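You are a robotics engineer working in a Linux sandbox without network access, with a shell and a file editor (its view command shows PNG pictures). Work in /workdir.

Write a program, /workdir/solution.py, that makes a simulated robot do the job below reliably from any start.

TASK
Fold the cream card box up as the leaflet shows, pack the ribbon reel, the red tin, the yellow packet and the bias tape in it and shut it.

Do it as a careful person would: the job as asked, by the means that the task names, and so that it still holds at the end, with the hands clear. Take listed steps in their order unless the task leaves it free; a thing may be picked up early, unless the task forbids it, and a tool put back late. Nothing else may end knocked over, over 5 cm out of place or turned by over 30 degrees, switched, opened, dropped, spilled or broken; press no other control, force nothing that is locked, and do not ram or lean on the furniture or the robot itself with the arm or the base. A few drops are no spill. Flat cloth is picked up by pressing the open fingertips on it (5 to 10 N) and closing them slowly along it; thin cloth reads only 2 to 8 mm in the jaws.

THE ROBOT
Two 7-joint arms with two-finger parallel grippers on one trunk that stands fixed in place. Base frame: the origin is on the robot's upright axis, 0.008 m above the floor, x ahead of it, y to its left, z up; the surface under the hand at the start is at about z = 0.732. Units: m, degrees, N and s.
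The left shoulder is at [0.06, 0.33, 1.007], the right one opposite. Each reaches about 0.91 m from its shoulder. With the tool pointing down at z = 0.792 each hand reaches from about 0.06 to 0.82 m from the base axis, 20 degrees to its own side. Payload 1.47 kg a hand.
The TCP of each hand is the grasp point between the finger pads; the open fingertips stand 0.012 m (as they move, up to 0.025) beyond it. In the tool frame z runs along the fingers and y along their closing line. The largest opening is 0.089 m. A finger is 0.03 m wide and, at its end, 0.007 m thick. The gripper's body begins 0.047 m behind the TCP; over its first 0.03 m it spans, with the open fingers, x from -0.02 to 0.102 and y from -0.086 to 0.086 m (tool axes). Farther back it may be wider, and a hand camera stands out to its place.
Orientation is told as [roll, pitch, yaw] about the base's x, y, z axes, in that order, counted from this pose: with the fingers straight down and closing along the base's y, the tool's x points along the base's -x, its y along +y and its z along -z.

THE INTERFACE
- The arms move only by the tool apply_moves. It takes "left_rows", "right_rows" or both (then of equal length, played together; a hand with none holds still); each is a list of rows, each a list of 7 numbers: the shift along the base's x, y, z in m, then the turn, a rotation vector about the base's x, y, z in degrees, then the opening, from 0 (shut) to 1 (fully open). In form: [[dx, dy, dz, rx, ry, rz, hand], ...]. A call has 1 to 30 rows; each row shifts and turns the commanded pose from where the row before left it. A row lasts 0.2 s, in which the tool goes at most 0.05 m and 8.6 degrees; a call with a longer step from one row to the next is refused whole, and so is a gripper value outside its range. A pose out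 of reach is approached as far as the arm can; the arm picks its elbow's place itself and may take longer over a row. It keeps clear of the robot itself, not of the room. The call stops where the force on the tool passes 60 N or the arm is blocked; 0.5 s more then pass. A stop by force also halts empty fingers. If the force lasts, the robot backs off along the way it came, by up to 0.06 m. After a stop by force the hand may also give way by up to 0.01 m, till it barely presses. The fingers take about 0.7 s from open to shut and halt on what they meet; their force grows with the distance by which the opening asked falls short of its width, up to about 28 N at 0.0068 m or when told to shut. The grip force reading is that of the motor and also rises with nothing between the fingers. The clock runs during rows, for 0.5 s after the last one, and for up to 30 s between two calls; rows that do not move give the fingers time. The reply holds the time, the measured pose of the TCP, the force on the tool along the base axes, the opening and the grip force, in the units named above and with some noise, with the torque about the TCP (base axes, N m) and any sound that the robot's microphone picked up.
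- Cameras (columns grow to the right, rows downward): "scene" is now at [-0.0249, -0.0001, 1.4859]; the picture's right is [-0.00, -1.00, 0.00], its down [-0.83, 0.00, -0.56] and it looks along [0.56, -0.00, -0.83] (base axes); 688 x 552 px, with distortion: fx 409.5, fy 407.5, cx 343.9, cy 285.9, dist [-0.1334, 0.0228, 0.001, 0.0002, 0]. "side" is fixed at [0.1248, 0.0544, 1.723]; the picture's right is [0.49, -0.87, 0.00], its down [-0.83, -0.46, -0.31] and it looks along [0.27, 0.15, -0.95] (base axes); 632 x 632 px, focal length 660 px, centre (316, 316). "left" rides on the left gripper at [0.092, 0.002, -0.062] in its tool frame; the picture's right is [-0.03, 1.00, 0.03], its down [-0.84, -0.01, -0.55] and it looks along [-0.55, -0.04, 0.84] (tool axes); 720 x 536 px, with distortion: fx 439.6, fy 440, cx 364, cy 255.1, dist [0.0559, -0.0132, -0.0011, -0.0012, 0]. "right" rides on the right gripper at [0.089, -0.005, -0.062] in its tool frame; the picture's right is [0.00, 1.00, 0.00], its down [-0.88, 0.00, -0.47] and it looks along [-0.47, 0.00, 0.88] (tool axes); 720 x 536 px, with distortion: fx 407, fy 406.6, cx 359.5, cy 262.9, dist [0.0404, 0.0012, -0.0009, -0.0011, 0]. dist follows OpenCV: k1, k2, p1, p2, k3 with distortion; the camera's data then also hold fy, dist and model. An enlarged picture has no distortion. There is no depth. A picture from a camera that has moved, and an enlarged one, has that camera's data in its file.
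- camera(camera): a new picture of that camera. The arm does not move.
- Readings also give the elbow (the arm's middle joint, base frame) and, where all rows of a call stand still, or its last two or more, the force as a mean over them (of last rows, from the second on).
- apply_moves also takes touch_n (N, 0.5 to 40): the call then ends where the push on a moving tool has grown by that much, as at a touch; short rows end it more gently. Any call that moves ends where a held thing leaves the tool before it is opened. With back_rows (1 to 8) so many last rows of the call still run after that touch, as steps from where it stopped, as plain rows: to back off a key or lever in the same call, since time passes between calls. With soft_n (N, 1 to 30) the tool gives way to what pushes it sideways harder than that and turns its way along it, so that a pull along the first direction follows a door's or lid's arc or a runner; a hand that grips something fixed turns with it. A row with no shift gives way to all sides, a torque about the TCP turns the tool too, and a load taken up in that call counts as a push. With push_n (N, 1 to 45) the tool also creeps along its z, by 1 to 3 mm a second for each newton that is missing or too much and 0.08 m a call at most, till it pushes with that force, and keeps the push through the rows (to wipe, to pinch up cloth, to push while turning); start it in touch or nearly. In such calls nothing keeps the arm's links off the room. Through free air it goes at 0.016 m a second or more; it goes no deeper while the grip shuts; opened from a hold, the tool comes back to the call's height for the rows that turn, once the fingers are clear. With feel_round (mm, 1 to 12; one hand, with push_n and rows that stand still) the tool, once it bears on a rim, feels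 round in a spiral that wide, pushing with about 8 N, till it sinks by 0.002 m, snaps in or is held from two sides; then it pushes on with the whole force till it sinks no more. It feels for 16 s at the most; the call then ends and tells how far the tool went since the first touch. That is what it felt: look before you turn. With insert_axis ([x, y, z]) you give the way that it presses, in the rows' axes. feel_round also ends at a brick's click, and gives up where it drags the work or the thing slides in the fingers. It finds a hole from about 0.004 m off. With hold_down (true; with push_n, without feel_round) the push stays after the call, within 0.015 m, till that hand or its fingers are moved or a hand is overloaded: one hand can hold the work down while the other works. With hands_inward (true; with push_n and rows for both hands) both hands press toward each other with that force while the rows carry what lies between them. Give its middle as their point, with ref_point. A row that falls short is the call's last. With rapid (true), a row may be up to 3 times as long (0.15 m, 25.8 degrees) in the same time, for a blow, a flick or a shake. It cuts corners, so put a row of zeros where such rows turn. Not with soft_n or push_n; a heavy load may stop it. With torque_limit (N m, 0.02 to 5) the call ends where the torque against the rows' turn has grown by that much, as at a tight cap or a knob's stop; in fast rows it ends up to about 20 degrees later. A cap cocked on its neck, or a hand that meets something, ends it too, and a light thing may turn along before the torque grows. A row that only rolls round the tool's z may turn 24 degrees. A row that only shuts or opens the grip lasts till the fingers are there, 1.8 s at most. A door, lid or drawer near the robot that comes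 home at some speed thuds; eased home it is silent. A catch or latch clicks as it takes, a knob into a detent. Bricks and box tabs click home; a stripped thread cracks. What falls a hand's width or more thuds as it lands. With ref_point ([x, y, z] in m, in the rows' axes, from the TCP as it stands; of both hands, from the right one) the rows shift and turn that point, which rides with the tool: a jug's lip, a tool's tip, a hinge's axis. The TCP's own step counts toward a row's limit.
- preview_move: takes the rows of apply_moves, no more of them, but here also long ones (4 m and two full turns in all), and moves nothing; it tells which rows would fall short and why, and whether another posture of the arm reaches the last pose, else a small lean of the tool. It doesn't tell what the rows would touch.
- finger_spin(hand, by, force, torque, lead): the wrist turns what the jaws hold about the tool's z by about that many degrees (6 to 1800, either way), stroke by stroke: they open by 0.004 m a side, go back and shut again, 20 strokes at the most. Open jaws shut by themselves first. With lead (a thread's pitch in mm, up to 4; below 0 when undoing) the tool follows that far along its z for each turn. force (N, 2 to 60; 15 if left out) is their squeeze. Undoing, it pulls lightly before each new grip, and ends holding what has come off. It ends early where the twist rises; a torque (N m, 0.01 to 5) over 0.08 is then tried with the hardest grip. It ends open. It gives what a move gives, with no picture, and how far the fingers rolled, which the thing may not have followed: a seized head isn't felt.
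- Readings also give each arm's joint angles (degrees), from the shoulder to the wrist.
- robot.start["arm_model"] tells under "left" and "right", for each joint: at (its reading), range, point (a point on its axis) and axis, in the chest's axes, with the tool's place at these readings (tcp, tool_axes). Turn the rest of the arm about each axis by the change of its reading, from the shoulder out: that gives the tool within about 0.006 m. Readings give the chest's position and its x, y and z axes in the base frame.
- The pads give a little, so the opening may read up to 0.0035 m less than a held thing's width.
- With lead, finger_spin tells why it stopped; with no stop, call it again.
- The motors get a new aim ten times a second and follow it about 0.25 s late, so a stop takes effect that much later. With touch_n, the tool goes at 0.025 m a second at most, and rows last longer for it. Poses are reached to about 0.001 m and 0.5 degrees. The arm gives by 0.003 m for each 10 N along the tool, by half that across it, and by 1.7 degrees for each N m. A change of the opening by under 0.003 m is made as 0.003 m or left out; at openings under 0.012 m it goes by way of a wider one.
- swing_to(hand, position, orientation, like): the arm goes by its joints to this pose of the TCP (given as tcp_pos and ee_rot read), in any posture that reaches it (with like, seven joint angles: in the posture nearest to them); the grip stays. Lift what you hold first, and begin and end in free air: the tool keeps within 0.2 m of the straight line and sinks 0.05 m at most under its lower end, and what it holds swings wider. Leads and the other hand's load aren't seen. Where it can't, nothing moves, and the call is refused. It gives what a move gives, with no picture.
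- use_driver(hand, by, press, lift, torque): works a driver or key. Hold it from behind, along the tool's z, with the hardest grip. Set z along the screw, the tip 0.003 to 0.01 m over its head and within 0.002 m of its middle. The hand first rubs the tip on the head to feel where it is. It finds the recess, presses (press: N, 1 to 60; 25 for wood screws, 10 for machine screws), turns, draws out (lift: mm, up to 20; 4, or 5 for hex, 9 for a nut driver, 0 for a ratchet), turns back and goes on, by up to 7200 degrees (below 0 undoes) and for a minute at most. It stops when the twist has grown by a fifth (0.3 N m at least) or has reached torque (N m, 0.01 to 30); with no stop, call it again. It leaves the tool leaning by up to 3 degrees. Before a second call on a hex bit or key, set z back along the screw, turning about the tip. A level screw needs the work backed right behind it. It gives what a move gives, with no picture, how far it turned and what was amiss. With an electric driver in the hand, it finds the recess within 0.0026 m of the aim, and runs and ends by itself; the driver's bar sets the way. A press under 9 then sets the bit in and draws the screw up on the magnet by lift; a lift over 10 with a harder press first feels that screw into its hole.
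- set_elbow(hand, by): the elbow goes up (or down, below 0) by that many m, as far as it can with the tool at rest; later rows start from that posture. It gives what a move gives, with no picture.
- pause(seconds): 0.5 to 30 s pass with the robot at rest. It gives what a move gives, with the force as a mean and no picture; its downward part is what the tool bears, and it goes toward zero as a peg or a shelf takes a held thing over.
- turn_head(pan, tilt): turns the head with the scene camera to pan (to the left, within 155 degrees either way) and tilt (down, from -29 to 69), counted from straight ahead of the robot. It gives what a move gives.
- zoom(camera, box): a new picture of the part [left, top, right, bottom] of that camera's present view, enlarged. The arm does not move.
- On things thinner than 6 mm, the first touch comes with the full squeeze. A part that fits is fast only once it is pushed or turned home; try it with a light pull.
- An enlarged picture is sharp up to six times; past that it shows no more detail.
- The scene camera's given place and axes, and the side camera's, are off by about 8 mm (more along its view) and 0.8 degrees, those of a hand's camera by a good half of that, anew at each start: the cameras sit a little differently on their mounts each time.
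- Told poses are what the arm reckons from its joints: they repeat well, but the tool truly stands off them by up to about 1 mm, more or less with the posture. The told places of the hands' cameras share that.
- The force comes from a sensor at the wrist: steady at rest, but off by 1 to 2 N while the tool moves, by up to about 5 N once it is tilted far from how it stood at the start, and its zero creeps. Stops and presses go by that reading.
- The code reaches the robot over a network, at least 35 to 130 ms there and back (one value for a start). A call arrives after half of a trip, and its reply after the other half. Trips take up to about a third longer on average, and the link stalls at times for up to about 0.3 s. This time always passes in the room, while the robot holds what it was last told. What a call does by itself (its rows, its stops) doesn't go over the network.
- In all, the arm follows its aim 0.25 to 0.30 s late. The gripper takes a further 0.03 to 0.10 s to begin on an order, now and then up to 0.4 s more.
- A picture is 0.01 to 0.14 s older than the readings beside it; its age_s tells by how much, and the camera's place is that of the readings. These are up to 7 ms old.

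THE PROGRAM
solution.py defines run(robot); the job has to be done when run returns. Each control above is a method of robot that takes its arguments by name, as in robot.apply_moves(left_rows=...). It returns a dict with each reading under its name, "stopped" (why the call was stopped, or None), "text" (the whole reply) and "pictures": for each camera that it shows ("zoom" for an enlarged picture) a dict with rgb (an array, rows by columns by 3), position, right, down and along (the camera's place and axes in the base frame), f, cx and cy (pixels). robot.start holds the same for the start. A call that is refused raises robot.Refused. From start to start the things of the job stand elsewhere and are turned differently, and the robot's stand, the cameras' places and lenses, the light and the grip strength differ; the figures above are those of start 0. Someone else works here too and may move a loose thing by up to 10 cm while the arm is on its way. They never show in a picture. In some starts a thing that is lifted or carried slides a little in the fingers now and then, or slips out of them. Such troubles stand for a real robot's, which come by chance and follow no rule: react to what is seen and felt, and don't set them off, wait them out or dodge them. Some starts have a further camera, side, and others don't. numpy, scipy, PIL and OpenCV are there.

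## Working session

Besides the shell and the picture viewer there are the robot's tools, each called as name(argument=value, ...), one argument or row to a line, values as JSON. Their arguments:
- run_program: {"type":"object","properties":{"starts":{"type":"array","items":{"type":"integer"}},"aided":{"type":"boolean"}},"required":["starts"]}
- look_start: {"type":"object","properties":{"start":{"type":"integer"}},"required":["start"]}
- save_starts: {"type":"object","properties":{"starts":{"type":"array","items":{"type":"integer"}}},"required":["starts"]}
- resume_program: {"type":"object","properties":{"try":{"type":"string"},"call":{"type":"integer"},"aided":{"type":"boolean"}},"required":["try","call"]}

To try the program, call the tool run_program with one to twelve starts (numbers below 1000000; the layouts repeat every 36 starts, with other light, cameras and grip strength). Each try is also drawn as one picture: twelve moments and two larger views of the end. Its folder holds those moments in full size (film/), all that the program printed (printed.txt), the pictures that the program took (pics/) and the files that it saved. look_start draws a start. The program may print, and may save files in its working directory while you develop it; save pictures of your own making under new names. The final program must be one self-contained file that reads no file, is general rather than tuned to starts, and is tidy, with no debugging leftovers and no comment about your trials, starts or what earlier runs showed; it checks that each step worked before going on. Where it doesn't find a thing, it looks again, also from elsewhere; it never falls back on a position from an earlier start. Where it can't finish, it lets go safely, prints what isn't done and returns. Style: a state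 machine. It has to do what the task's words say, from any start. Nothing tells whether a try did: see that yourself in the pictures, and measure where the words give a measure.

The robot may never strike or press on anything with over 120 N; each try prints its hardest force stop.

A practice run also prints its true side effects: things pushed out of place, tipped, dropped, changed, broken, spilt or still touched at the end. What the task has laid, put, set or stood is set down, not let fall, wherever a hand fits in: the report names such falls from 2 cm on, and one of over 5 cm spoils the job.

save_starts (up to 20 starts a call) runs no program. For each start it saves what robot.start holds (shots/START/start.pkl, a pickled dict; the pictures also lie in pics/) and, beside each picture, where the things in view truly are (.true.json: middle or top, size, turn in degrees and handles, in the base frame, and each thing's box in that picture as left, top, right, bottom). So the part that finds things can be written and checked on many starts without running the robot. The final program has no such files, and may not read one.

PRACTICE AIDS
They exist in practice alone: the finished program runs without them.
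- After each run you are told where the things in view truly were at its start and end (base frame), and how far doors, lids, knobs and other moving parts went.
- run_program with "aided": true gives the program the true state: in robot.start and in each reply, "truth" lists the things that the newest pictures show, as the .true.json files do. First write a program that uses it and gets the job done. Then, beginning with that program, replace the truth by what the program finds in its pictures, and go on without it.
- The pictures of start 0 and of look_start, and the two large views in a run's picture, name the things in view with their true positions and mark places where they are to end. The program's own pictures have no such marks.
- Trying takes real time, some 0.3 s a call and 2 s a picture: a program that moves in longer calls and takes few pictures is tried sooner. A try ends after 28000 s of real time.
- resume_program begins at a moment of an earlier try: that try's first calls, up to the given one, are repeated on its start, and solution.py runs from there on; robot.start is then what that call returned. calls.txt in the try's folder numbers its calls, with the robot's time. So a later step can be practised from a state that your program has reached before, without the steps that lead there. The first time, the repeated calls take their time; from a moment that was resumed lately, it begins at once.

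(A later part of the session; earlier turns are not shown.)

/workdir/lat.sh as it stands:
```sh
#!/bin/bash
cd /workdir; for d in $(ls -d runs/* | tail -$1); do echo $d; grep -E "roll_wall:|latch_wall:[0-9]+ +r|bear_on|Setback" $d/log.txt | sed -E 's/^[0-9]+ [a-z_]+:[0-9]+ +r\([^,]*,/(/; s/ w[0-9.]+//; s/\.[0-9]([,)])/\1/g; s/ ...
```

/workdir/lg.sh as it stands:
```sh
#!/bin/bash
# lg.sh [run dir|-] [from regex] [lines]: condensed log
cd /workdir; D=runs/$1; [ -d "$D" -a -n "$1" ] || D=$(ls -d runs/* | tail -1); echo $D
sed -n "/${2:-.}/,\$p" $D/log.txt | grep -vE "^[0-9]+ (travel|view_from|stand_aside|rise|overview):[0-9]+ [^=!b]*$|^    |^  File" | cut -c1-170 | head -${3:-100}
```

resume_program(
  try="104_start202",
  call=245,
  aided=true,
)

```text
start 202: the program ran to its end; ended at 746 s after 110 calls; force stops 0; side effects: none; picture: runs/112_start202/film.png
truly, at the start (base frame, m): cream card box middle [0.445, 0.124, 0.734], turned -7.0 degrees; ribbon reel middle [0.332, -0.173, 0.742], turned -69.0 degrees; cream card box inside top [0.445, 0.126, 0.736], turned -7.0 degrees; red tin middle [0.593, -0.119, 0.741], turned 35.0 degrees; yellow packet middle [0.392, -0.145, 0.741], turned -53.0 degrees; bias tape middle [0.491, -0.148, 0.741], turned -74.0 degrees; cream card box front wall middle [0.432, 0.016, 0.734], turned to -0.0 degrees (shut 90.0, open 0.0); cream card box right side middle [0.557, 0.111, 0.734], turned to -0.0 degrees (shut 90.0, open 0.0); cream card box back wall middle [0.457, 0.231, 0.734], turned to -0.0 degrees (shut 90.0, open 0.0); cream card box left side middle [0.332, 0.137, 0.734], turned to -0.0 degrees (shut 90.0, open 0.0); cream card box wall top middle [0.429, -0.013, 0.734],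 turned to -0.0 degrees (shut 90.0, open 0.0); cream card box right front ear middle [0.545, 0.004, 0.734], turned to -0.0 degrees (shut 90.0, open 0.0); cream card box left front ear middle [0.32, 0.03, 0.734], turned to -0.0 degrees (shut 90.0, open 0.0); cream card box right back ear middle [0.569, 0.218, 0.734], turned to 0.0 degrees (shut 90.0, open 0.0); cream card box inner wall middle [0.426, -0.043, 0.734], turned to -0.0 degrees (shut 90.0, open 0.0); cream card box left back ear middle [0.345, 0.244, 0.734], turned to 0.0 degrees (shut 90.0, open 0.0)
truly, at the end (base frame, m): cream card box middle [0.44, 0.038, 0.734], turned 3.0 degrees; ribbon reel middle [0.472, 0.074, 0.745], turned -156.0 degrees; red tin middle [0.405, 0.077, 0.744], turned 24.0 degrees; yellow packet middle [0.481, 0.012, 0.744], turned -87.0 degrees; bias tape middle [0.405, 0.012, 0.744], turned -87.0 degrees
truly, parts that move: cream card box front wall turns from 90 (shut) to 0 (open) degrees: -0 at the start, -0 to 90.8 on the way, 89.5 at the end; cream card box right side turns from 90 (shut) to 0 (open) degrees: -0 at the start, -0 to 92 on the way, 91.1 at the end; cream card box back wall turns from 90 (shut) to 0 (open) degrees: -0 at the start, -0.1 to 90.5 on the way, 87.1 at the end; cream card box left side turns from 90 (shut) to 0 (open) degrees: -0 at the start, -0 to 90.1 on the way, 89.4 at the end; cream card box wall top turns from 90 (shut) to 0 (open) degrees: -0 at the start, -0 to 87.2 on the way, 82.9 at the end; cream card box right front ear turns from 90 (shut) to 0 (open) degrees: -0 at the start, -0 to 99.5 on the way, 89.6 at the end; cream card box left front ear turns from 90 (shut) to 0 (open) degrees: -0 at the start, -0 to 97.7 on the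 way, 89.6 at the end; cream card box right back ear turns from 90 (shut) to 0 (open) degrees: 0 at the start, 0 to 91.8 on the way, 89.6 at the end
```

```bash
cd /workdir && for D in $(ls -d runs/* | tail -2); do echo $D; grep -E "Setback|END|Error|# lid|pull_lid|tip_lid|tuck_flap|press_lid" $D/log.txt | sed -E 's/^([0-9]+) ([a-z_]+):[0-9]+ +/\1 /; s/\.[0-9]([,)])/\1/g' | cut -c1-120; grep "# items" $D/log.txt | tail -2; done
```

```text
runs/111_start221
242 l(-1,287,19) w2.7 F(-3,0,0) Fl=89
243 l(-0,165,206) w2.7 F(-2,-2,-6) L=8 Fl=44 box(-1,0,-0,2)
244 l(-0,258,121) w2.7 F(-0,-2,-1) L=2 Fl=58 box(-1,1,-0,0)
245 l(-0,260,122) w50.4 F(-0,0,0) L=0 Fl=49
  # lid 39 13.0
Setback in packing the items: the fingers met something beside the bias tape.
358 l(-0,61,78) w88.8 F(0,2,0) B=90 L=41
359 l(-0,53,72) w88.8 F(-0,1,0) L=55
Setback in shutting the lid: the holding hand is not on the box.
374 l(0,60,77) w88.8 F(0,1,-0) B=90 L=42
375 l(0,52,72) w88.8 F(0,1,0) L=55
377 r(1,-149,72) w0.0 F(-0,0,-0)
378 l(0,47,63) w88.8 F(-0,0,0) L=70
379 r(1,-139,77) w0.0 F(0,-0,-0)
380 r(1,-77,57) w0.0 F(0,-2,-0) EBr=89 EBl=90 B=86 L=75 Fl=105 box(-1,1,-0,0)
381 l(0,45,56) w89.7 F(-1,2,5) L=85 Fl=98 box(-1,4,-0,0)
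382 r(0,-164,69) w0.0 F(-0,0,-0) B=87 Fl=92
383 l(-0,250,249) w88.8 F(-0,0,0)
386 r(0,-49,54) w0.0 F(0,0,0) L=93 Fl=86
END Sr=89 Sl=91 EFr=90 EBr=89 EBl=90 F=90 T=81 I=98 B=88 L=93 Wr=90 Wl=93 Fl=86
  # items  reel(33,35|50x50 e3) tape(-37,-21|66x34 e4) tin(-32,41|43x43 e2) packet(38,-28|51x36 e3)
  # items 
runs/112_start202
254 l(-0,289,19) w2.7 F(0,5,0) L=2 Fl=88 box(-2,2,0,0)
255 l(0,165,209) w2.7 F(-1,-1,-7) L=8 Fl=43 box(-1,6,0,3)
256 l(0,260,124) w3.2 F(-0,1,1) L=3 Fl=56 box(-1,6,0,0)
257 l(0,259,122) w50.0 F(-1,1,1) L=1 Fl=50
  # lid 39 13.0
339 l(0,61,77) w88.8 F(-0,1,1) B=90 L=42
340 l(-0,54,71) w89.2 F(-0,2,0) L=55
342 r(-1,-150,72) w0.0 F(0,0,-0)
343 l(0,48,63) w88.8 F(-0,0,2) L=69 box(-1,-1,-0,0)
344 r(-1,-139,78) w0.0 F(-0,0,0)
345 r(-1,-77,58) w0.0 F(-0,-1,0) Fl=102 box(-2,7,-0,0)
346 l(0,47,56) w89.7 F(-0,4,5) L=80 Fl=99 box(-2,7,0,0)
347 r(-1,-165,70) w0.0 F(-0,-0,0) B=87 L=86 Fl=92 box(-2,-4,-0,0)
348 l(-0,252,249) w88.8 F(-0,0,0)
351 r(0,-50,54) w0.0 F(-0,0,0) L=93 Fl=87 box(-2,-3,-0,0)
END Sr=91 Sl=89 EFr=90 EFl=90 EBr=90 EBl=89 F=90 T=83 I=96 B=87 L=93 Wr=92 Wl=92 Fl=87
  # items  reel(33,32|52x52 e3) tape(-37,-22|60x33 e3) tin(-33,39|45x45 e2) packet(38,-27|52x39 e4)
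  # items 
```

```bash
cd /workdir && wc -l src/*.py && cat build.sh && cat src/f_job.py
```

```text
  142 src/a_model.py
  316 src/b_vision.py
  227 src/c_arms.py
  119 src/d_plan.py
  157 src/e_eyes.py
  674 src/f_job.py
 1635 total
#!/bin/bash
# build.sh [final] | build.sh [resume "RUN:CALL RUN:CALL ..."] [extra python]
cd /workdir; cat src/*.py > solution.py
[ "$1" = final ] && exit
cat dev/trace.py >> solution.py
if [ "$1" = resume ]; then python3 -c "
import pickle
R=[]
for a in '$2'.split():
    r,c=a.split(':'); R.append({**pickle.load(open(f'runs/{r}/D.pkl','rb'))['states'][int(c)],'n':int(c)})
print('RESUME=',repr(R))" >> solution.py; shift 2; fi
echo "$1" >> solution.py; python3 -c "import solution"


# ---------------------------------------------------------------- the job

WALL_TOP = 57
EAR_SPLAY = -13
SET_TIME = 8
CREASE_TORQUE = 210
RIM_LOAD, RIM_LEAN = 22, 38
TABS = 2
PINCHED = 1.2
SLOTS = {REEL: (30, 34), TIN: (-35, 39), PACKET: (37, -31), TAPE: (-39, -26)}


class State(Enum):
    SURVEY = "finding the blank and the items"
    PLACE_BLANK = "laying the blank within reach"
    SIDES = "folding up the sides"
    BACK_EARS = "folding in the back ears"
    FRONT_EARS = "folding in the front ears"
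    FRONT_WALL = "folding up the front wall"
    INNER_WALL = "rolling the inner wall into its slots"
    PLACE_TRAY = "bringing the lid within reach"
    WINGS = "folding up the lid's wings"
    FLAP = "folding up the lid's flap"
    BACK_WALL = "folding up the back wall and the lid"
    PACK = "packing the items"
    SHUT = "shutting the lid"
    DONE = "done"


class Job:
    """The state machine: each state's method does a step, checks it and names the next state."""

    def __init__(self, robot):
        self.arms = Arms(robot)
        self.bench = Bench(self.arms)
        self.seats = {}
        self.shunned = {name: [] for name in SLOTS}
        self.slots = {name: itertools.cycle([(u, v), (0.88 * u, 0.88 * v)]) for name, (u, v) in SLOTS.items()}
        self.effort = 1.0
        self.rim = -67.5

    @property
    def box(self):
        return self.bench.box

    def run(self, state=State.SURVEY):
        setbacks, upset = Counter(), False
        while state is not State.DONE:
            try:
                if upset:
                    self.recover(state)
                self.effort = 1 + 0.15 * min(setbacks[state], 2)
                state, upset = getattr(self, state.name.lower())(), False
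            except Setback as setback:
                print(f"Setback in {state.value}: {setback}.")
                setbacks[state] += 1
                upset = True
                if setbacks[state] > (8 if state is State.PACK else 4):
                    return self.give_up(state)
        print("The box is folded, packed and shut.")

    def recover(self, state):
        self.let_go()
        if state is State.SURVEY:
            self.bench.turn_head()
        else:
            self.bench.find_again()

    def give_up(self, state):
        with contextlib.suppress(Setback):
            self.let_go()
        states = list(State)
        print("Not done:", ", ".join(left.value for left in states[states.index(state):-1]) + ".")

    def let_go(self):
        """Set down what is held and draw the hands up and apart, the one that holds the box last."""
        if self.arms.carrying:
            self.set_down()
        for hand in sorted(HANDS, key=lambda hand: hand in self.seats):
            self.unload(hand)
            if PINCHED < self.arms.pose(hand).opening < 15:
                self.arms.move(hand, [self.arms.aim[hand]._replace(opening=40)], settle=3)
            above = self.arms.aim[hand].no_lower_than(self.box.z + 260)
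            self.arms.move(hand, [above.shifted(20 * heading(self.box.yaw + FACING[hand]))], pace=20)
            self.arms.resync(hand)

    # ------------------------------------------------------------ shared moves

    def travel(self, hand, goal):
        self.arms.travel(hand, goal, self.box.z + CLEAR_HEIGHT)

    def against(self, hand, pose, force):
        return self.arms.against(hand, pose, self.box.vector(force))

    def force(self, hand):
        return self.arms.force(hand) @ turn(UP, self.box.yaw)

    def hold(self, hand, v, lean, load, height):
        """Press the box down with shut fingers on its middle line, leaning away from the other hand."""
        tip = Tip(self.box, FACING[hand], SHUT, lean * heading(FACING[hand]))
        seat = tip.at((0, v, height + 13 * sin(lean)))
        self.travel(hand, seat.shifted(5 * UP))
        self.seats[hand] = seat
        self.arms.move(hand, [self.against(hand, seat, load * UP)], pace=5, settle=2)

    def off_seat(self, hand):
        return (self.arms.pose(hand).position - self.seats[hand].position) @ turn(UP, self.box.yaw)

    def check_seat(self, hand):
        if abs(self.off_seat(hand)[2]) > 4:
            raise Setback("the holding hand is not on the box")

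    def brace(self, hand, force):
        """Press on the seat, ready for the sideways push of the other hand."""
        self.check_seat(hand)
        self.arms.bear(hand, self.box.vector(force))

    def unload(self, hand):
        if hand in self.seats:
            self.arms.move(hand, [self.seats.pop(hand)], pace=5, settle=2)

    def pin(self, hand, v, lean, watch):
        """Hold the box with one hand while the other watches that it is where it should be."""
        self.bench.locate(OTHER[hand], watch)
        aimed_at = self.box.point((0, v, 0))
        self.hold(hand, v, lean, 18, CARD)
        self.brace(hand, 36 * UP)
        self.bench.locate(OTHER[hand], watch)
        if span(self.box.point((0, v, 0)) - aimed_at) > 8:
            raise Setback("the box moved before it was held")

    def withdraw(self, hand, v):
        self.unload(hand)
        self.travel(hand, Tip(self.box, FACING[hand]).at((0, v, CLEAR_HEIGHT)))

    # ------------------------------------------------------------ folding

    def pry(self, hand, pad, hinge, outward, length, angle):
        """Push a pad on a flat panel's edge, toward its crease, and swing it up by friction.

        The crease then keeps the edge high enough for a finger to get under it.
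        Where the pad slips off, it pushes harder.
        """
        def at(radius, height, push=0, support=0):
            return self.against(hand, pad.at(hinge + radius * outward + height * UP),
                                push * outward + support * UP)

        def swung(a):
            bend = min(a / 15, 1) * CREASE_TORQUE / length
            return at((length - 1) * cos(a), base + (length - 1) * sin(a),
                      extra + squeeze * cos(a) + bend * sin(a), squeeze * sin(a) - bend * cos(a))

        self.travel(hand, at(length + 6, 5))
        for squeeze, load in ((15, 36), (18, 40), (21, 44)):
            self.arms.move(hand, [at(length + 6, 0, 0, 4), at(length + 2, 0, 1, 4)], pace=3)
            self.brace(OTHER[hand], load * UP - squeeze / 2 * outward)
            extra = 0
            for _ in range(2):
                self.arms.move(hand, [at(length - 1, 0, squeeze + extra, 4)], pace=3, settle=2)
                extra += np.clip(squeeze - self.force(hand) @ outward, -5, 5)
            base = pad.where(self.arms.pose(hand))[2]
            self.arms.move(hand, [swung(a) for a in range(0, angle + 1, 4)])
            lifted = self.force(hand) @ outward > 2
            self.arms.move(hand, [at((length + 3) * cos(0.8 * angle), (length + 3) * sin(0.8 * angle)),
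                                  at(length + 6, length * sin(0.4 * angle))])
            if lifted:
                return
        raise Setback("the pad slips off the card's edge")

    def fold_up(self, name, along, length, overfold=None):
        """Stand a panel up with the left hand.  An overfold (angle, force) makes it stay upright."""
        panel = PANELS[name]
        outward = heading(panel.outward)
        facing = 0 if panel.outward == 90 else 90
        hinge = np.array([*panel.hinge, 0]) + along * heading(facing)
        pad = Tip(self.box, facing, OPEN, 3 * outward, OPEN / 2 * sin(facing - panel.outward))
        pitch = 15 * heading(facing) if overfold else UPRIGHT
        lever = length - 12

        def at(radius, height, pitched=0):
            return pad.at(hinge + radius * outward + height * UP, lean=pad.lean + pitched * pitch)

        def on_face(a, gap=0):
            return at(lever * cos(a) + 1.5 * sin(a), 1.5 + gap + lever * sin(a) - 1.5 * cos(a), 1)

        if self.bench.folds.get(name, 0) < 15:
            self.pry(LEFT, pad, hinge, outward, length, 48)
        else:
            self.travel(LEFT, at(length + 6, 15))
        self.arms.move(LEFT, [at(length + 5, length * sin(18) - 12)]
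                       + [at((length - 6) * cos(a), (length - 6) * sin(a) - 10) for a in (20, 30, 40)]
                       + [at(length * cos(a) - 3, length * sin(a) - 10.5, (a - 40) / 50)
                          for a in range(50, 91, 10)], settle=2)
        if self.force(LEFT) @ outward < 1.8:
            raise Setback("the panel did not come up")
        if overfold:
            top, press = overfold
            self.arms.move(LEFT, [self.against(LEFT, on_face(a), np.interp(a, (133, top), (5, press * self.effort))
                                               * (sin(a) * outward - cos(a) * UP))
                                  for a in (100, 110, 120, 128, *np.linspace(134, top, 4))], settle=2)
            self.arms.call("pause", seconds=SET_TIME)
            self.arms.move(LEFT, [on_face(a, 2) for a in range(top, 59, -10)])
            self.brace(RIGHT, 36 * UP)
        else:
            self.arms.move(LEFT, [at(length, 35)])

    def fold_ear(self, hand, su, sv):
        """Sweep an ear round its corner and pinch it against its side, so that it stays in.

        That makes the side sag, so the outer finger stands it upright again.
        """
        tip = Tip(self.box, FACING[hand])

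        def at(inward, beyond, opening, height=22):
            return tip.at((su * (86.5 - inward), sv * (78.2 + beyond), height), opening=opening)

        self.travel(hand, at(-52, 55, SHUT, 9))
        self.arms.move(hand, [at(44 * sin(a) - 14, 44 * cos(a) + 16, SHUT, 9 + 8 * sin(a))
                              for a in range(0, 79, 13)], pace=10, settle=2)
        self.arms.move(hand, [at(20, 25, 20), at(10, 25, 40)] + [at(0, 25, 60)] * 3 + [at(0, -30, 60)],
                       pace=10, settle=2)
        self.arms.move(hand, [at(0, -30, opening) for opening in (45, 30, 20, 12)], settle=2)
        self.arms.move(hand, [at(0, -30, opening) for opening in (30, 45, 60, 80, 80)]
                       + [at(36, -30, 80, 40), at(40, -30, 80, 40)], pace=8, settle=2)
        self.arms.move(hand, [at(34, -30, 80, 42), at(34, -30, 80, 100)], pace=20)

    def survey(self):
        self.bench.survey()
        return State.PLACE_BLANK

    def place_blank(self):
        place = self.make_room(TRAY_STAGE, LID_STAGE)
        if place != self.box:
            self.withdraw(RIGHT, -200)
            self.bench.locate(LEFT, 130)
            self.carry_blank(place)
            self.bench.locate(LEFT, 130)
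            self.check_place(place)
        return State.SIDES

    def sides(self):
        self.withdraw(RIGHT, -200)
        self.pin(RIGHT, -30, 29, watch=130)
        for su in (FAR, NEAR):
            if self.bench.folds.get(("side", su), 0) < 80:
                self.fold_up(("side", su), 16, 53.2, overfold=(146, 17))
                self.bench.folds.update({("ear", su, sv): EAR_SPLAY for sv in (BACK, FRONT)})
                self.bench.check_fold(("side", su), 80, LEFT, 130)
        return State.BACK_EARS

    def back_ears(self):
        if RIGHT not in self.seats:
            self.pin(RIGHT, -30, 29, watch=130)
        self.fold_ears(LEFT, BACK)
        self.withdraw(RIGHT, -200)
        return State.FRONT_EARS

    def front_ears(self):
        self.hold_for_front()
        self.fold_ears(RIGHT, FRONT)
        return State.FRONT_WALL

    def fold_ears(self, hand, sv):
        for su in (FAR, NEAR):
            if self.bench.folds.get(("ear", su, sv), 0) < 80:
                self.fold_ear(hand, su, sv)
                self.bench.check_fold(("ear", su, sv), 80, hand, 130 * sv)

    def hold_for_front(self):
        if LEFT not in self.seats:
            self.pin(LEFT, 45, 20, watch=-130)

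    def front_wall(self):
        """Raise the front wall; it is too long to pry, so its last panel is pried first."""
        self.hold_for_front()
        outward = heading(-90)
        pad = Tip(self.box, 0, OPEN, 3 * outward, OPEN / 2)

        def at(radius, angle, drop):
            return pad.at((0, -81.5 - radius * cos(angle), radius * sin(angle) - drop))

        if "inner" not in self.bench.folds:
            self.pry(RIGHT, pad, 138 * outward, outward, 54.2, 56)
            self.bench.folds["inner"] = 20
        else:
            self.travel(RIGHT, at(116, 0, -2))
        self.arms.move(RIGHT, [at(116, 0, -2)] * 2 + [at(103, a, 12) for a in range(10, 81, 5)], settle=2)
        loaded = self.force(RIGHT)
        self.arms.move(RIGHT, [at(116, a, 0) for a in (60, 45, 30)], settle=2)
        if np.linalg.norm(loaded - self.force(RIGHT)) < 1:
            raise Setback("the front wall did not come up")
        self.bench.folds.update(front=25, rim=3)
        return State.INNER_WALL

    def inner_wall(self):
        self.hold_for_front()
        if self.bench.folds["inner"] < 45:
            self.roll_wall()
            self.latch_wall(NEAR)
        elif self.arms.clicks < TABS:
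            self.roll_wall_again()
            self.latch_wall(FAR)
        self.withdraw(LEFT, 200)
        return State.PLACE_TRAY

    def low_finger(self, v, height, push=0, press=0, side=NEAR):
        """Pose of the open right hand, canted to one side so that its other finger clears the walls."""
        finger = Tip(self.box, 9 * side - 90, OPEN, 32 * heading(90 - 81 * side), -48 * side)
        return self.against(RIGHT, finger.at((8 * side, v, height)), (0, push, press))

    def roll_wall(self):
        """Push the front wall upright, fold its rim, and roll its inner part down behind the ears."""
        def rolling(edge, rim, inner, lever):
            """The fingertip's back or front edge on the inner wall, with the creases at these angles."""
            slope, force = rim + inner, CREASE_TORQUE / (lever + 5)
            return self.low_finger(-81.5 + 6.7 * sin(rim) + lever * sin(slope) - 1.5 * cos(slope) - 15 * edge,
                                   56.6 + 6.7 * cos(rim) + lever * cos(slope) + 1.5 * sin(slope),
                                   -force * cos(slope - 15), force * sin(slope - 15))

        self.travel(RIGHT, self.low_finger(-220, 28))
        self.arms.move(RIGHT, [self.low_finger(-98 - 90 * cos(a), 3 + 90 * sin(a)) for a in range(20, 71, 10)]
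                       + [self.low_finger(-98, 84)] + [rolling(BACK, a, 48, 16) for a in (15, 25, 35)],
                       pace=10, settle=2)
        if np.linalg.norm(self.force(RIGHT)) < 1.5:
< truncated lines 347-399 >
...self.bench.locate(RIGHT, -130)
            self.draw_tray(place)
            self.bench.locate(RIGHT, -130)
            self.check_place(place)
        return State.WINGS

    def wings(self):
        self.pin(RIGHT, 168, 29, watch=310)
        for su in (FAR, NEAR):
            if self.bench.folds.get(("wing", su), 0) < 85:
                self.fold_up(("wing", su), 214, 45, overfold=(151, 5))
                self.bench.check_fold(("wing", su), 85, LEFT, 310)
        self.unload(RIGHT)
        return State.FLAP

    def flap(self):
        """The flap is left springy, so that it will bear on the front wall and keep the lid shut."""
        self.pin(RIGHT, 146, 25, watch=310)
        self.fold_up("flap", 0, 45)
        self.bench.folds["flap"] = 45
        self.withdraw(RIGHT, -100)
        return State.BACK_WALL

    def back_wall(self):
        """The back wall and the lid spring back far enough to leave room for packing."""
        self.bench.locate(RIGHT, -130)
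        self.hold(RIGHT, -31, 24, 18, CARD)
        self.brace(RIGHT, 36 * UP)
        if self.bench.folds.get("back", 0) < 15:
            self.pull_lid()
        self.push_lid()
        self.withdraw(RIGHT, -100)
        self.bench.check_lid()
        return State.PACK

    def pull_lid(self):
        """Pinch the flap and lift it with the lid drawn taut, so that it is the back wall's crease that gives."""
        def at(angle, flap, opening, pull=0):
            radial = np.array([0, cos(angle), sin(angle)])
            tip = Tip(self.box, 0, opening, max(0, angle - 45) * heading(-90))
            return self.against(LEFT, tip.at((0, 81.6, 45 * sin(flap) - 26) + 206 * radial), -pull * radial)

        self.travel(LEFT, at(0, 45, OPEN))
        self.arms.move(LEFT, [at(0, flap, 90 * cos(flap)) for flap in range(36, 91, 6)], settle=3)
        if self.arms.pose(LEFT).opening < PINCHED:
            raise Setback("the flap is not in the fingers")
        self.arms.move(LEFT, [at(angle, 90, SHUT, 4) for angle in range(0, 67, 3)], settle=5)
        self.arms.move(LEFT, [at(angle, 90, SHUT) for angle in range(65, 29, -5)], settle=2)
        self.arms.move(LEFT, [at(30, 90, 50)], settle=3)
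        self.bench.folds["back"] = 20
        self.arms.rise(LEFT, self.box.z + 210)

    def push_lid(self):
        """Push the lid from behind till the back wall stands, and then some way over."""
        def at(radius, angle):
            tip = Tip(self.box, FACING[LEFT], SHUT, 29 * heading(90))
            return tip.at((0, 96 + radius * cos(angle), radius * sin(angle) - 7))

        self.arms.travel(LEFT, at(240, 12), self.box.z + 210)
        self.arms.move(LEFT, [at(180, angle) for angle in range(15, 91, 5)] + [at(172, 114)], pace=12, settle=10)
        self.bench.folds.update(back=42, lid=14)
        self.arms.move(LEFT, [at(175, 70), at(220, 40)], pace=15)

    # ------------------------------------------------------------ moving the box

    def make_room(self, *stages):
        """Choose the box's place for the first stage, and park the items that are in its way."""
        bench, moves, start = self.bench, [], self.box
        for stage in stages:
            place = choose_place(stage, start, bench.room, bench.items.values())
            moves.append((stage, start, place))
            start = place
        clear = np.min([clearance(*move, WORKSPACE.xy) for move in moves], axis=0)
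        for name in SLOTS:
            item = bench.items[name]
            if clearance(*moves[0], item.centre) < item.length / 2 + 5:
                self.arms.stand_aside(LEFT)
                self.park(name, self.pick(name), clear)
        return moves[0][2]

    def way_to(self, place):
        steps = max(span(np.subtract(place, self.box)) / 8, abs(place.yaw - self.box.yaw) / 2, 1)
        return [self.box.toward(place, share) for share in np.linspace(0, 1, int(steps) + 2)[1:]]

    def check_place(self, place):
        if span(np.subtract(place, self.box)) > 15 or abs(place.yaw - self.box.yaw) > 5:
            raise Setback("the box did not follow the hand")

    def carry_blank(self, place):
        """Clamp the flat blank lightly between a pad of each hand, edge to edge, and slide it."""
        edges = {LEFT: np.array([-123, 138.1, 0]), RIGHT: np.array([-83, -192.2, 0])}
        outward = {hand: heading(FACING[hand]) for hand in HANDS}
        pads = {hand: Tip(self.box, 0, OPEN, 3 * outward[hand], -OPEN / 2 * outward[hand][1]) for hand in HANDS}

        def play(steps, **options):
            self.arms.move_both({hand: [
                self.arms.against(hand, pads[hand].at(edges[hand] + gap * outward[hand] + height * UP, frame=box),
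                                  box.vector(push * outward[hand] + support * UP))
                for box, gap, height, push, support in steps] for hand in HANDS}, **options)

        for hand in HANDS:
            self.travel(hand, pads[hand].at(edges[hand] + 5 * outward[hand] + 6 * UP))
        play([(self.box, 5, 0, 0, 4)] * 3 + [(self.box, 2, 0, 1, 3), (self.box, -0.5, 0, 6, 3)], pace=3, settle=3)
        for lift in (1.2, 1):
            edges = {hand: pads[hand].where(self.arms.pose(hand)) for hand in HANDS}
            play([(self.box, 0, lift, 5.5, 0)], settle=3)
        way = self.way_to(place)
        for first in range(0, len(way), 6):
            if min(self.force(hand) @ outward[hand] for hand in HANDS) < 1.5:
                raise Setback("the blank is not between the pads")
            play([(box, 0, 0.5, 5.5, 0) for box in way[first:first + 6]], settle=2)
            self.bench.box = way[first:first + 6][-1]
        play([(place, 0, 0.5, 0, 0), (place, 4, 0.5, 0, 0), (place, 5, 12, 0, 0)], pace=4)

    def draw_tray(self, place):
        """Take the tray by its front wall and slide it."""
        tip, grip = Tip(self.box, 0, 6), (0, -78, 35)
        self.travel(RIGHT, tip.at(grip, opening=40))
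        self.arms.move(RIGHT, [tip.at(grip)], settle=4)
        if self.arms.pose(RIGHT).opening < 6.5:
            self.arms.move(RIGHT, [tip.at(grip, opening=40)], settle=2)
            raise Setback("the front wall is not in the fingers")
        self.arms.move(RIGHT, [tip.at(grip, frame=box) for box in self.way_to(place)], settle=1)
        self.bench.box = place
        self.arms.move(RIGHT, [tip.at(grip, frame=place, opening=40)], settle=2)

    # ------------------------------------------------------------ moving the items

    def plan_grasp(self, name, former=None):
        bench = self.bench
        return choose_grasp(bench.items[name], bench.others(name), bench.room, bench.from_walls,
                            self.shunned[name], former)

    def home_in(self, name):
        """Hover over an item, till it is seen to lie right under the fingers."""
        bench, grasp = self.bench, None
        view = bench.view_from(RIGHT, bench.items[name].centre + 120 * UP, self.plan_grasp(name).facing)
        for _ in range(5):
            seen = name in bench.measure_items(view)
            if not seen:
                self.shunned[name] += [grasp.facing] if grasp else []
                bench.spot_items(bench.overview(), [name])
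            grasp = self.plan_grasp(name, grasp)
            hover, aim = grasp.at(bench.items[name].centre + 60 * UP), self.arms.aim[RIGHT]
            if seen and np.linalg.norm(hover.position - aim.position) < 4 and abs(wrap(hover.facing - aim.facing)) < 8:
                return grasp
            self.travel(RIGHT, hover)
            view = bench.view(RIGHT)
        raise Setback(f"the {name} cannot be seen from close by")

    def pick(self, name):
        grasp = self.home_in(name)
        low = grasp.at(self.bench.items[name].centre)
        self.arms.move(RIGHT, [low.shifted(25 * UP)], pace=20)
        if self.arms.move(RIGHT, [low], pace=5, touch_n=7):
            self.shunned[name] += [grasp.facing, grasp.facing + 180]
            raise Setback(f"the fingers met something beside the {name}")
        # Packets would crush in a hard grip, and the jaws make small steps only from wider open.
        for opening in grasp.width - np.arange(4, 15, 1.5):
            self.arms.move(RIGHT, [low._replace(opening=opening + slack) for slack in (4, 4, 4, 0)], settle=3)
            if self.arms.grip(RIGHT) > (8 if name in ROUND else 3.5):
                self.arms.carrying = True
                self.shunned[name].clear()
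                return grasp
        self.arms.move(RIGHT, [low], settle=2)
        raise Setback(f"the {name} is not in the fingers")

    def carry(self, name, grasp, spot, facing):
        """Carry the held item low, but over the box's walls, to a spot, and set it down.

        If it meets something on its way down, it is taken back.
        """
        item, start, path = self.bench.items[name], self.arms.aim[RIGHT], []
        goal = grasp._replace(facing=facing, opening=start.opening).at(spot)
        for pose in [start] * 2 + self.arms.track(RIGHT, [goal], 20, 8):
            over_box = outside([(90, -85, 335)], self.box, pose.position) < item.length / 2 + 45
            path.append(pose.shifted(UP * (WALL_TOP + 12 if over_box and "front" in self.bench.folds else 32)))
        self.arms.move(RIGHT, path, pace=20, settle=1)
        if self.arms.grip(RIGHT) < 1:
            raise Setback(f"the {name} slipped out of the fingers")
        self.arms.move(RIGHT, [goal.shifted(-4 * UP)], pace=5, touch_n=4)
        if self.arms.pose(RIGHT).position[2] > goal.position[2] + 13:
            self.arms.move(RIGHT, path[-1:] + path[::-1], pace=20, settle=1)
            raise Setback(f"the {name} met something on its way down")
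        self.release()
        self.bench.items[name] = item._replace(centre=spot, yaw=item.yaw + facing - grasp.facing)

    def set_down(self):
        """If the item is still in the fingers, lower it till it stands on something, and leave it."""
        aim = self.arms.aim[RIGHT]
        self.arms.carrying = False
        if self.arms.grip(RIGHT) >= 1:
            self.arms.move(RIGHT, [aim.shifted((self.box.z - aim.position[2]) * UP)], pace=5, touch_n=4)
            self.release()

    def release(self):
        """Open just enough to leave the item, and rise."""
        self.arms.carrying = False
        loose = self.arms.aim[RIGHT]._replace(opening=self.arms.pose(RIGHT).opening + 9)
        self.arms.move(RIGHT, [loose], settle=3)
        self.arms.move(RIGHT, [loose.shifted(70 * UP)], pace=20)

    def park(self, name, grasp, clear):
        """Set the held item down on a free spot, turned so that it is easy to take again."""
        item = self.bench.items[name]
        spot = choose_parking(item, self.bench.others(name), self.bench.room, clear)
        spin = 0 if name in ROUND else wrap(bearing(spot - SHOULDER[RIGHT]) - 90 - item.yaw, 180)
        self.carry(name, grasp, spot, allowed_facing(RIGHT, spot, grasp.facing + spin))

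    def is_packed(self, name):
        """Whether an item lies in the box, clear of where the wings and the flap will go."""
        item = self.bench.items[name]
        lining, _ = along_outline(np.array([(80, -67, 0), (80, 76, 0), (-80, 76, 0), (-80, -67, 0)]))
        return self.bench.in_box(item) and item.distance(self.box.point(lining)).min() > 0

    def pack(self):
        """Move one item; the state comes again till a look into the box shows all four."""
        bench = self.bench
        seen = bench.measure_items(bench.locate(RIGHT, -60))
        unsure = [name for name in SLOTS if self.is_packed(name) and name not in seen]
        if unsure:
            bench.spot_items(bench.overview(), unsure)
        name = next((name for name in SLOTS if not self.is_packed(name)), None)
        if name is None:
            return State.SHUT
        grasp = self.pick(name)
        if grasp.pitch or grasp.width > bench.items[name].width:
            self.park(name, grasp, clearance(LID_STAGE, self.box, self.box, WORKSPACE.xy))
        else:
            self.carry(name, grasp, self.box.point((*next(self.slots[name]), CARD)), self.box.yaw + FACING[RIGHT])
        return State.PACK

    # ------------------------------------------------------------ shutting

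    def shut(self):
        """The left hand tips the lid over and lowers it while the right tucks the flap in."""
        self.hold_rim()
        self.tip_lid()
        self.tuck_flap()
        self.press_lid()
        if self.bench.measure_items(self.bench.view_over(RIGHT, -60)):
            raise Setback("the lid sprang open")
        for hand in HANDS:
            self.arms.stand_aside(hand)
        return State.DONE

    def hold_rim(self):
        """Hold the box by the front wall's narrow rim; where the fingers slide off, aim the other way."""
        self.bench.locate(RIGHT, -130)
        for _ in range(3):
            self.hold(RIGHT, self.rim, RIM_LEAN, RIM_LOAD, WALL_TOP)
            if abs(self.off_seat(RIGHT)[2]) < 2.5:
                self.brace(RIGHT, RIM_LOAD * UP)
            if abs(self.off_seat(RIGHT)[2]) < 2.5:
                return
            slid = self.box.point(self.off_seat(RIGHT))
            self.unload(RIGHT)
            self.bench.locate(RIGHT, -130)
            self.rim -= 2.5 * np.sign(self.box.local(slid)[1])
        raise Setback("the fingers slide off the front wall")

    def astride(self, lean, v=89, height=44):
        """Pose of the left hand with one finger behind the back wall and the other on the lid."""
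        return Tip(self.box, 0, OPEN, lean * heading(90), -OPEN / 2).at((0, v, height))

    def tip_lid(self):
        self.travel(LEFT, self.astride(62, 290))
        if self.arms.move(LEFT, [self.astride(62), self.astride(38)], pace=8, swivel=3, settle=3, touch_n=10):
            raise Setback("the lid is caught on a wall")
        self.check_seat(RIGHT)

    def tuck_flap(self):
        """With the left hand astride the back corner, the right is free to push the flap in."""
        def tip(v, height, lean=0):
            return Tip(self.box, FACING[RIGHT], SHUT, lean * heading(90)).at((0, v, height))

        self.unload(RIGHT)
        self.arms.move(RIGHT, [tip(-69, 72, -RIM_LEAN), tip(-150, 72, -RIM_LEAN)])
        self.arms.move(LEFT, [self.astride(25)], swivel=3, settle=3)
        self.arms.move(RIGHT, [tip(-140, 78, 12)])
        self.arms.move(RIGHT, [tip(-116, 76, 12), tip(-98, 65, 8), tip(-78, 63), tip(-77, 58)], pace=5, settle=2)
        self.bench.folds["lid"] = 43
        self.arms.move(LEFT, [self.astride(13)], swivel=1, settle=2)
        self.arms.move(RIGHT, [tip(-165, 70)])
        self.arms.move(LEFT, [self.astride(16, 100, 60), self.astride(20, 210, 117), self.astride(0, 295, 250)])

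    def press_lid(self):
        tip = Tip(self.box, FACING[RIGHT])
        self.travel(RIGHT, tip.at((0, -50, 80)))
        self.arms.move(RIGHT, [tip.at((0, -50, WALL_TOP - 3))], pace=5, settle=10)
        if self.force(RIGHT)[2] > 10:
            raise Setback("the lid does not go down")


def run(robot):
    Job(robot).run()
```

```bash
cd /workdir; cat lg2.sh lastn.sh
```

```text
#!/bin/bash
# lg2.sh: very condensed log of the last run
cd /workdir; ./lg.sh "${1:--}" "${2:-.}" ${3:-100} | sed -E 's/^([0-9]+) [a-z_]+:[0-9]+ +/\1 /; s/ w8[0-9]\.[0-9]| w9[0-9]\.[0-9]//; s/\.[0-9]([,)])/\1/g' | cut -c1-120
#!/bin/bash
cd /workdir; date; N=$(ls runs | tail -1 | cut -d_ -f1); for D in runs/${N}_*; do echo == $D $(wc -l < $D/calls.txt) calls; grep -E "${1:-Setback|END|Error|limit at|blocked|Not done|The box is}" $D/log.txt | cut -c1-150 | uniq -c; done
```

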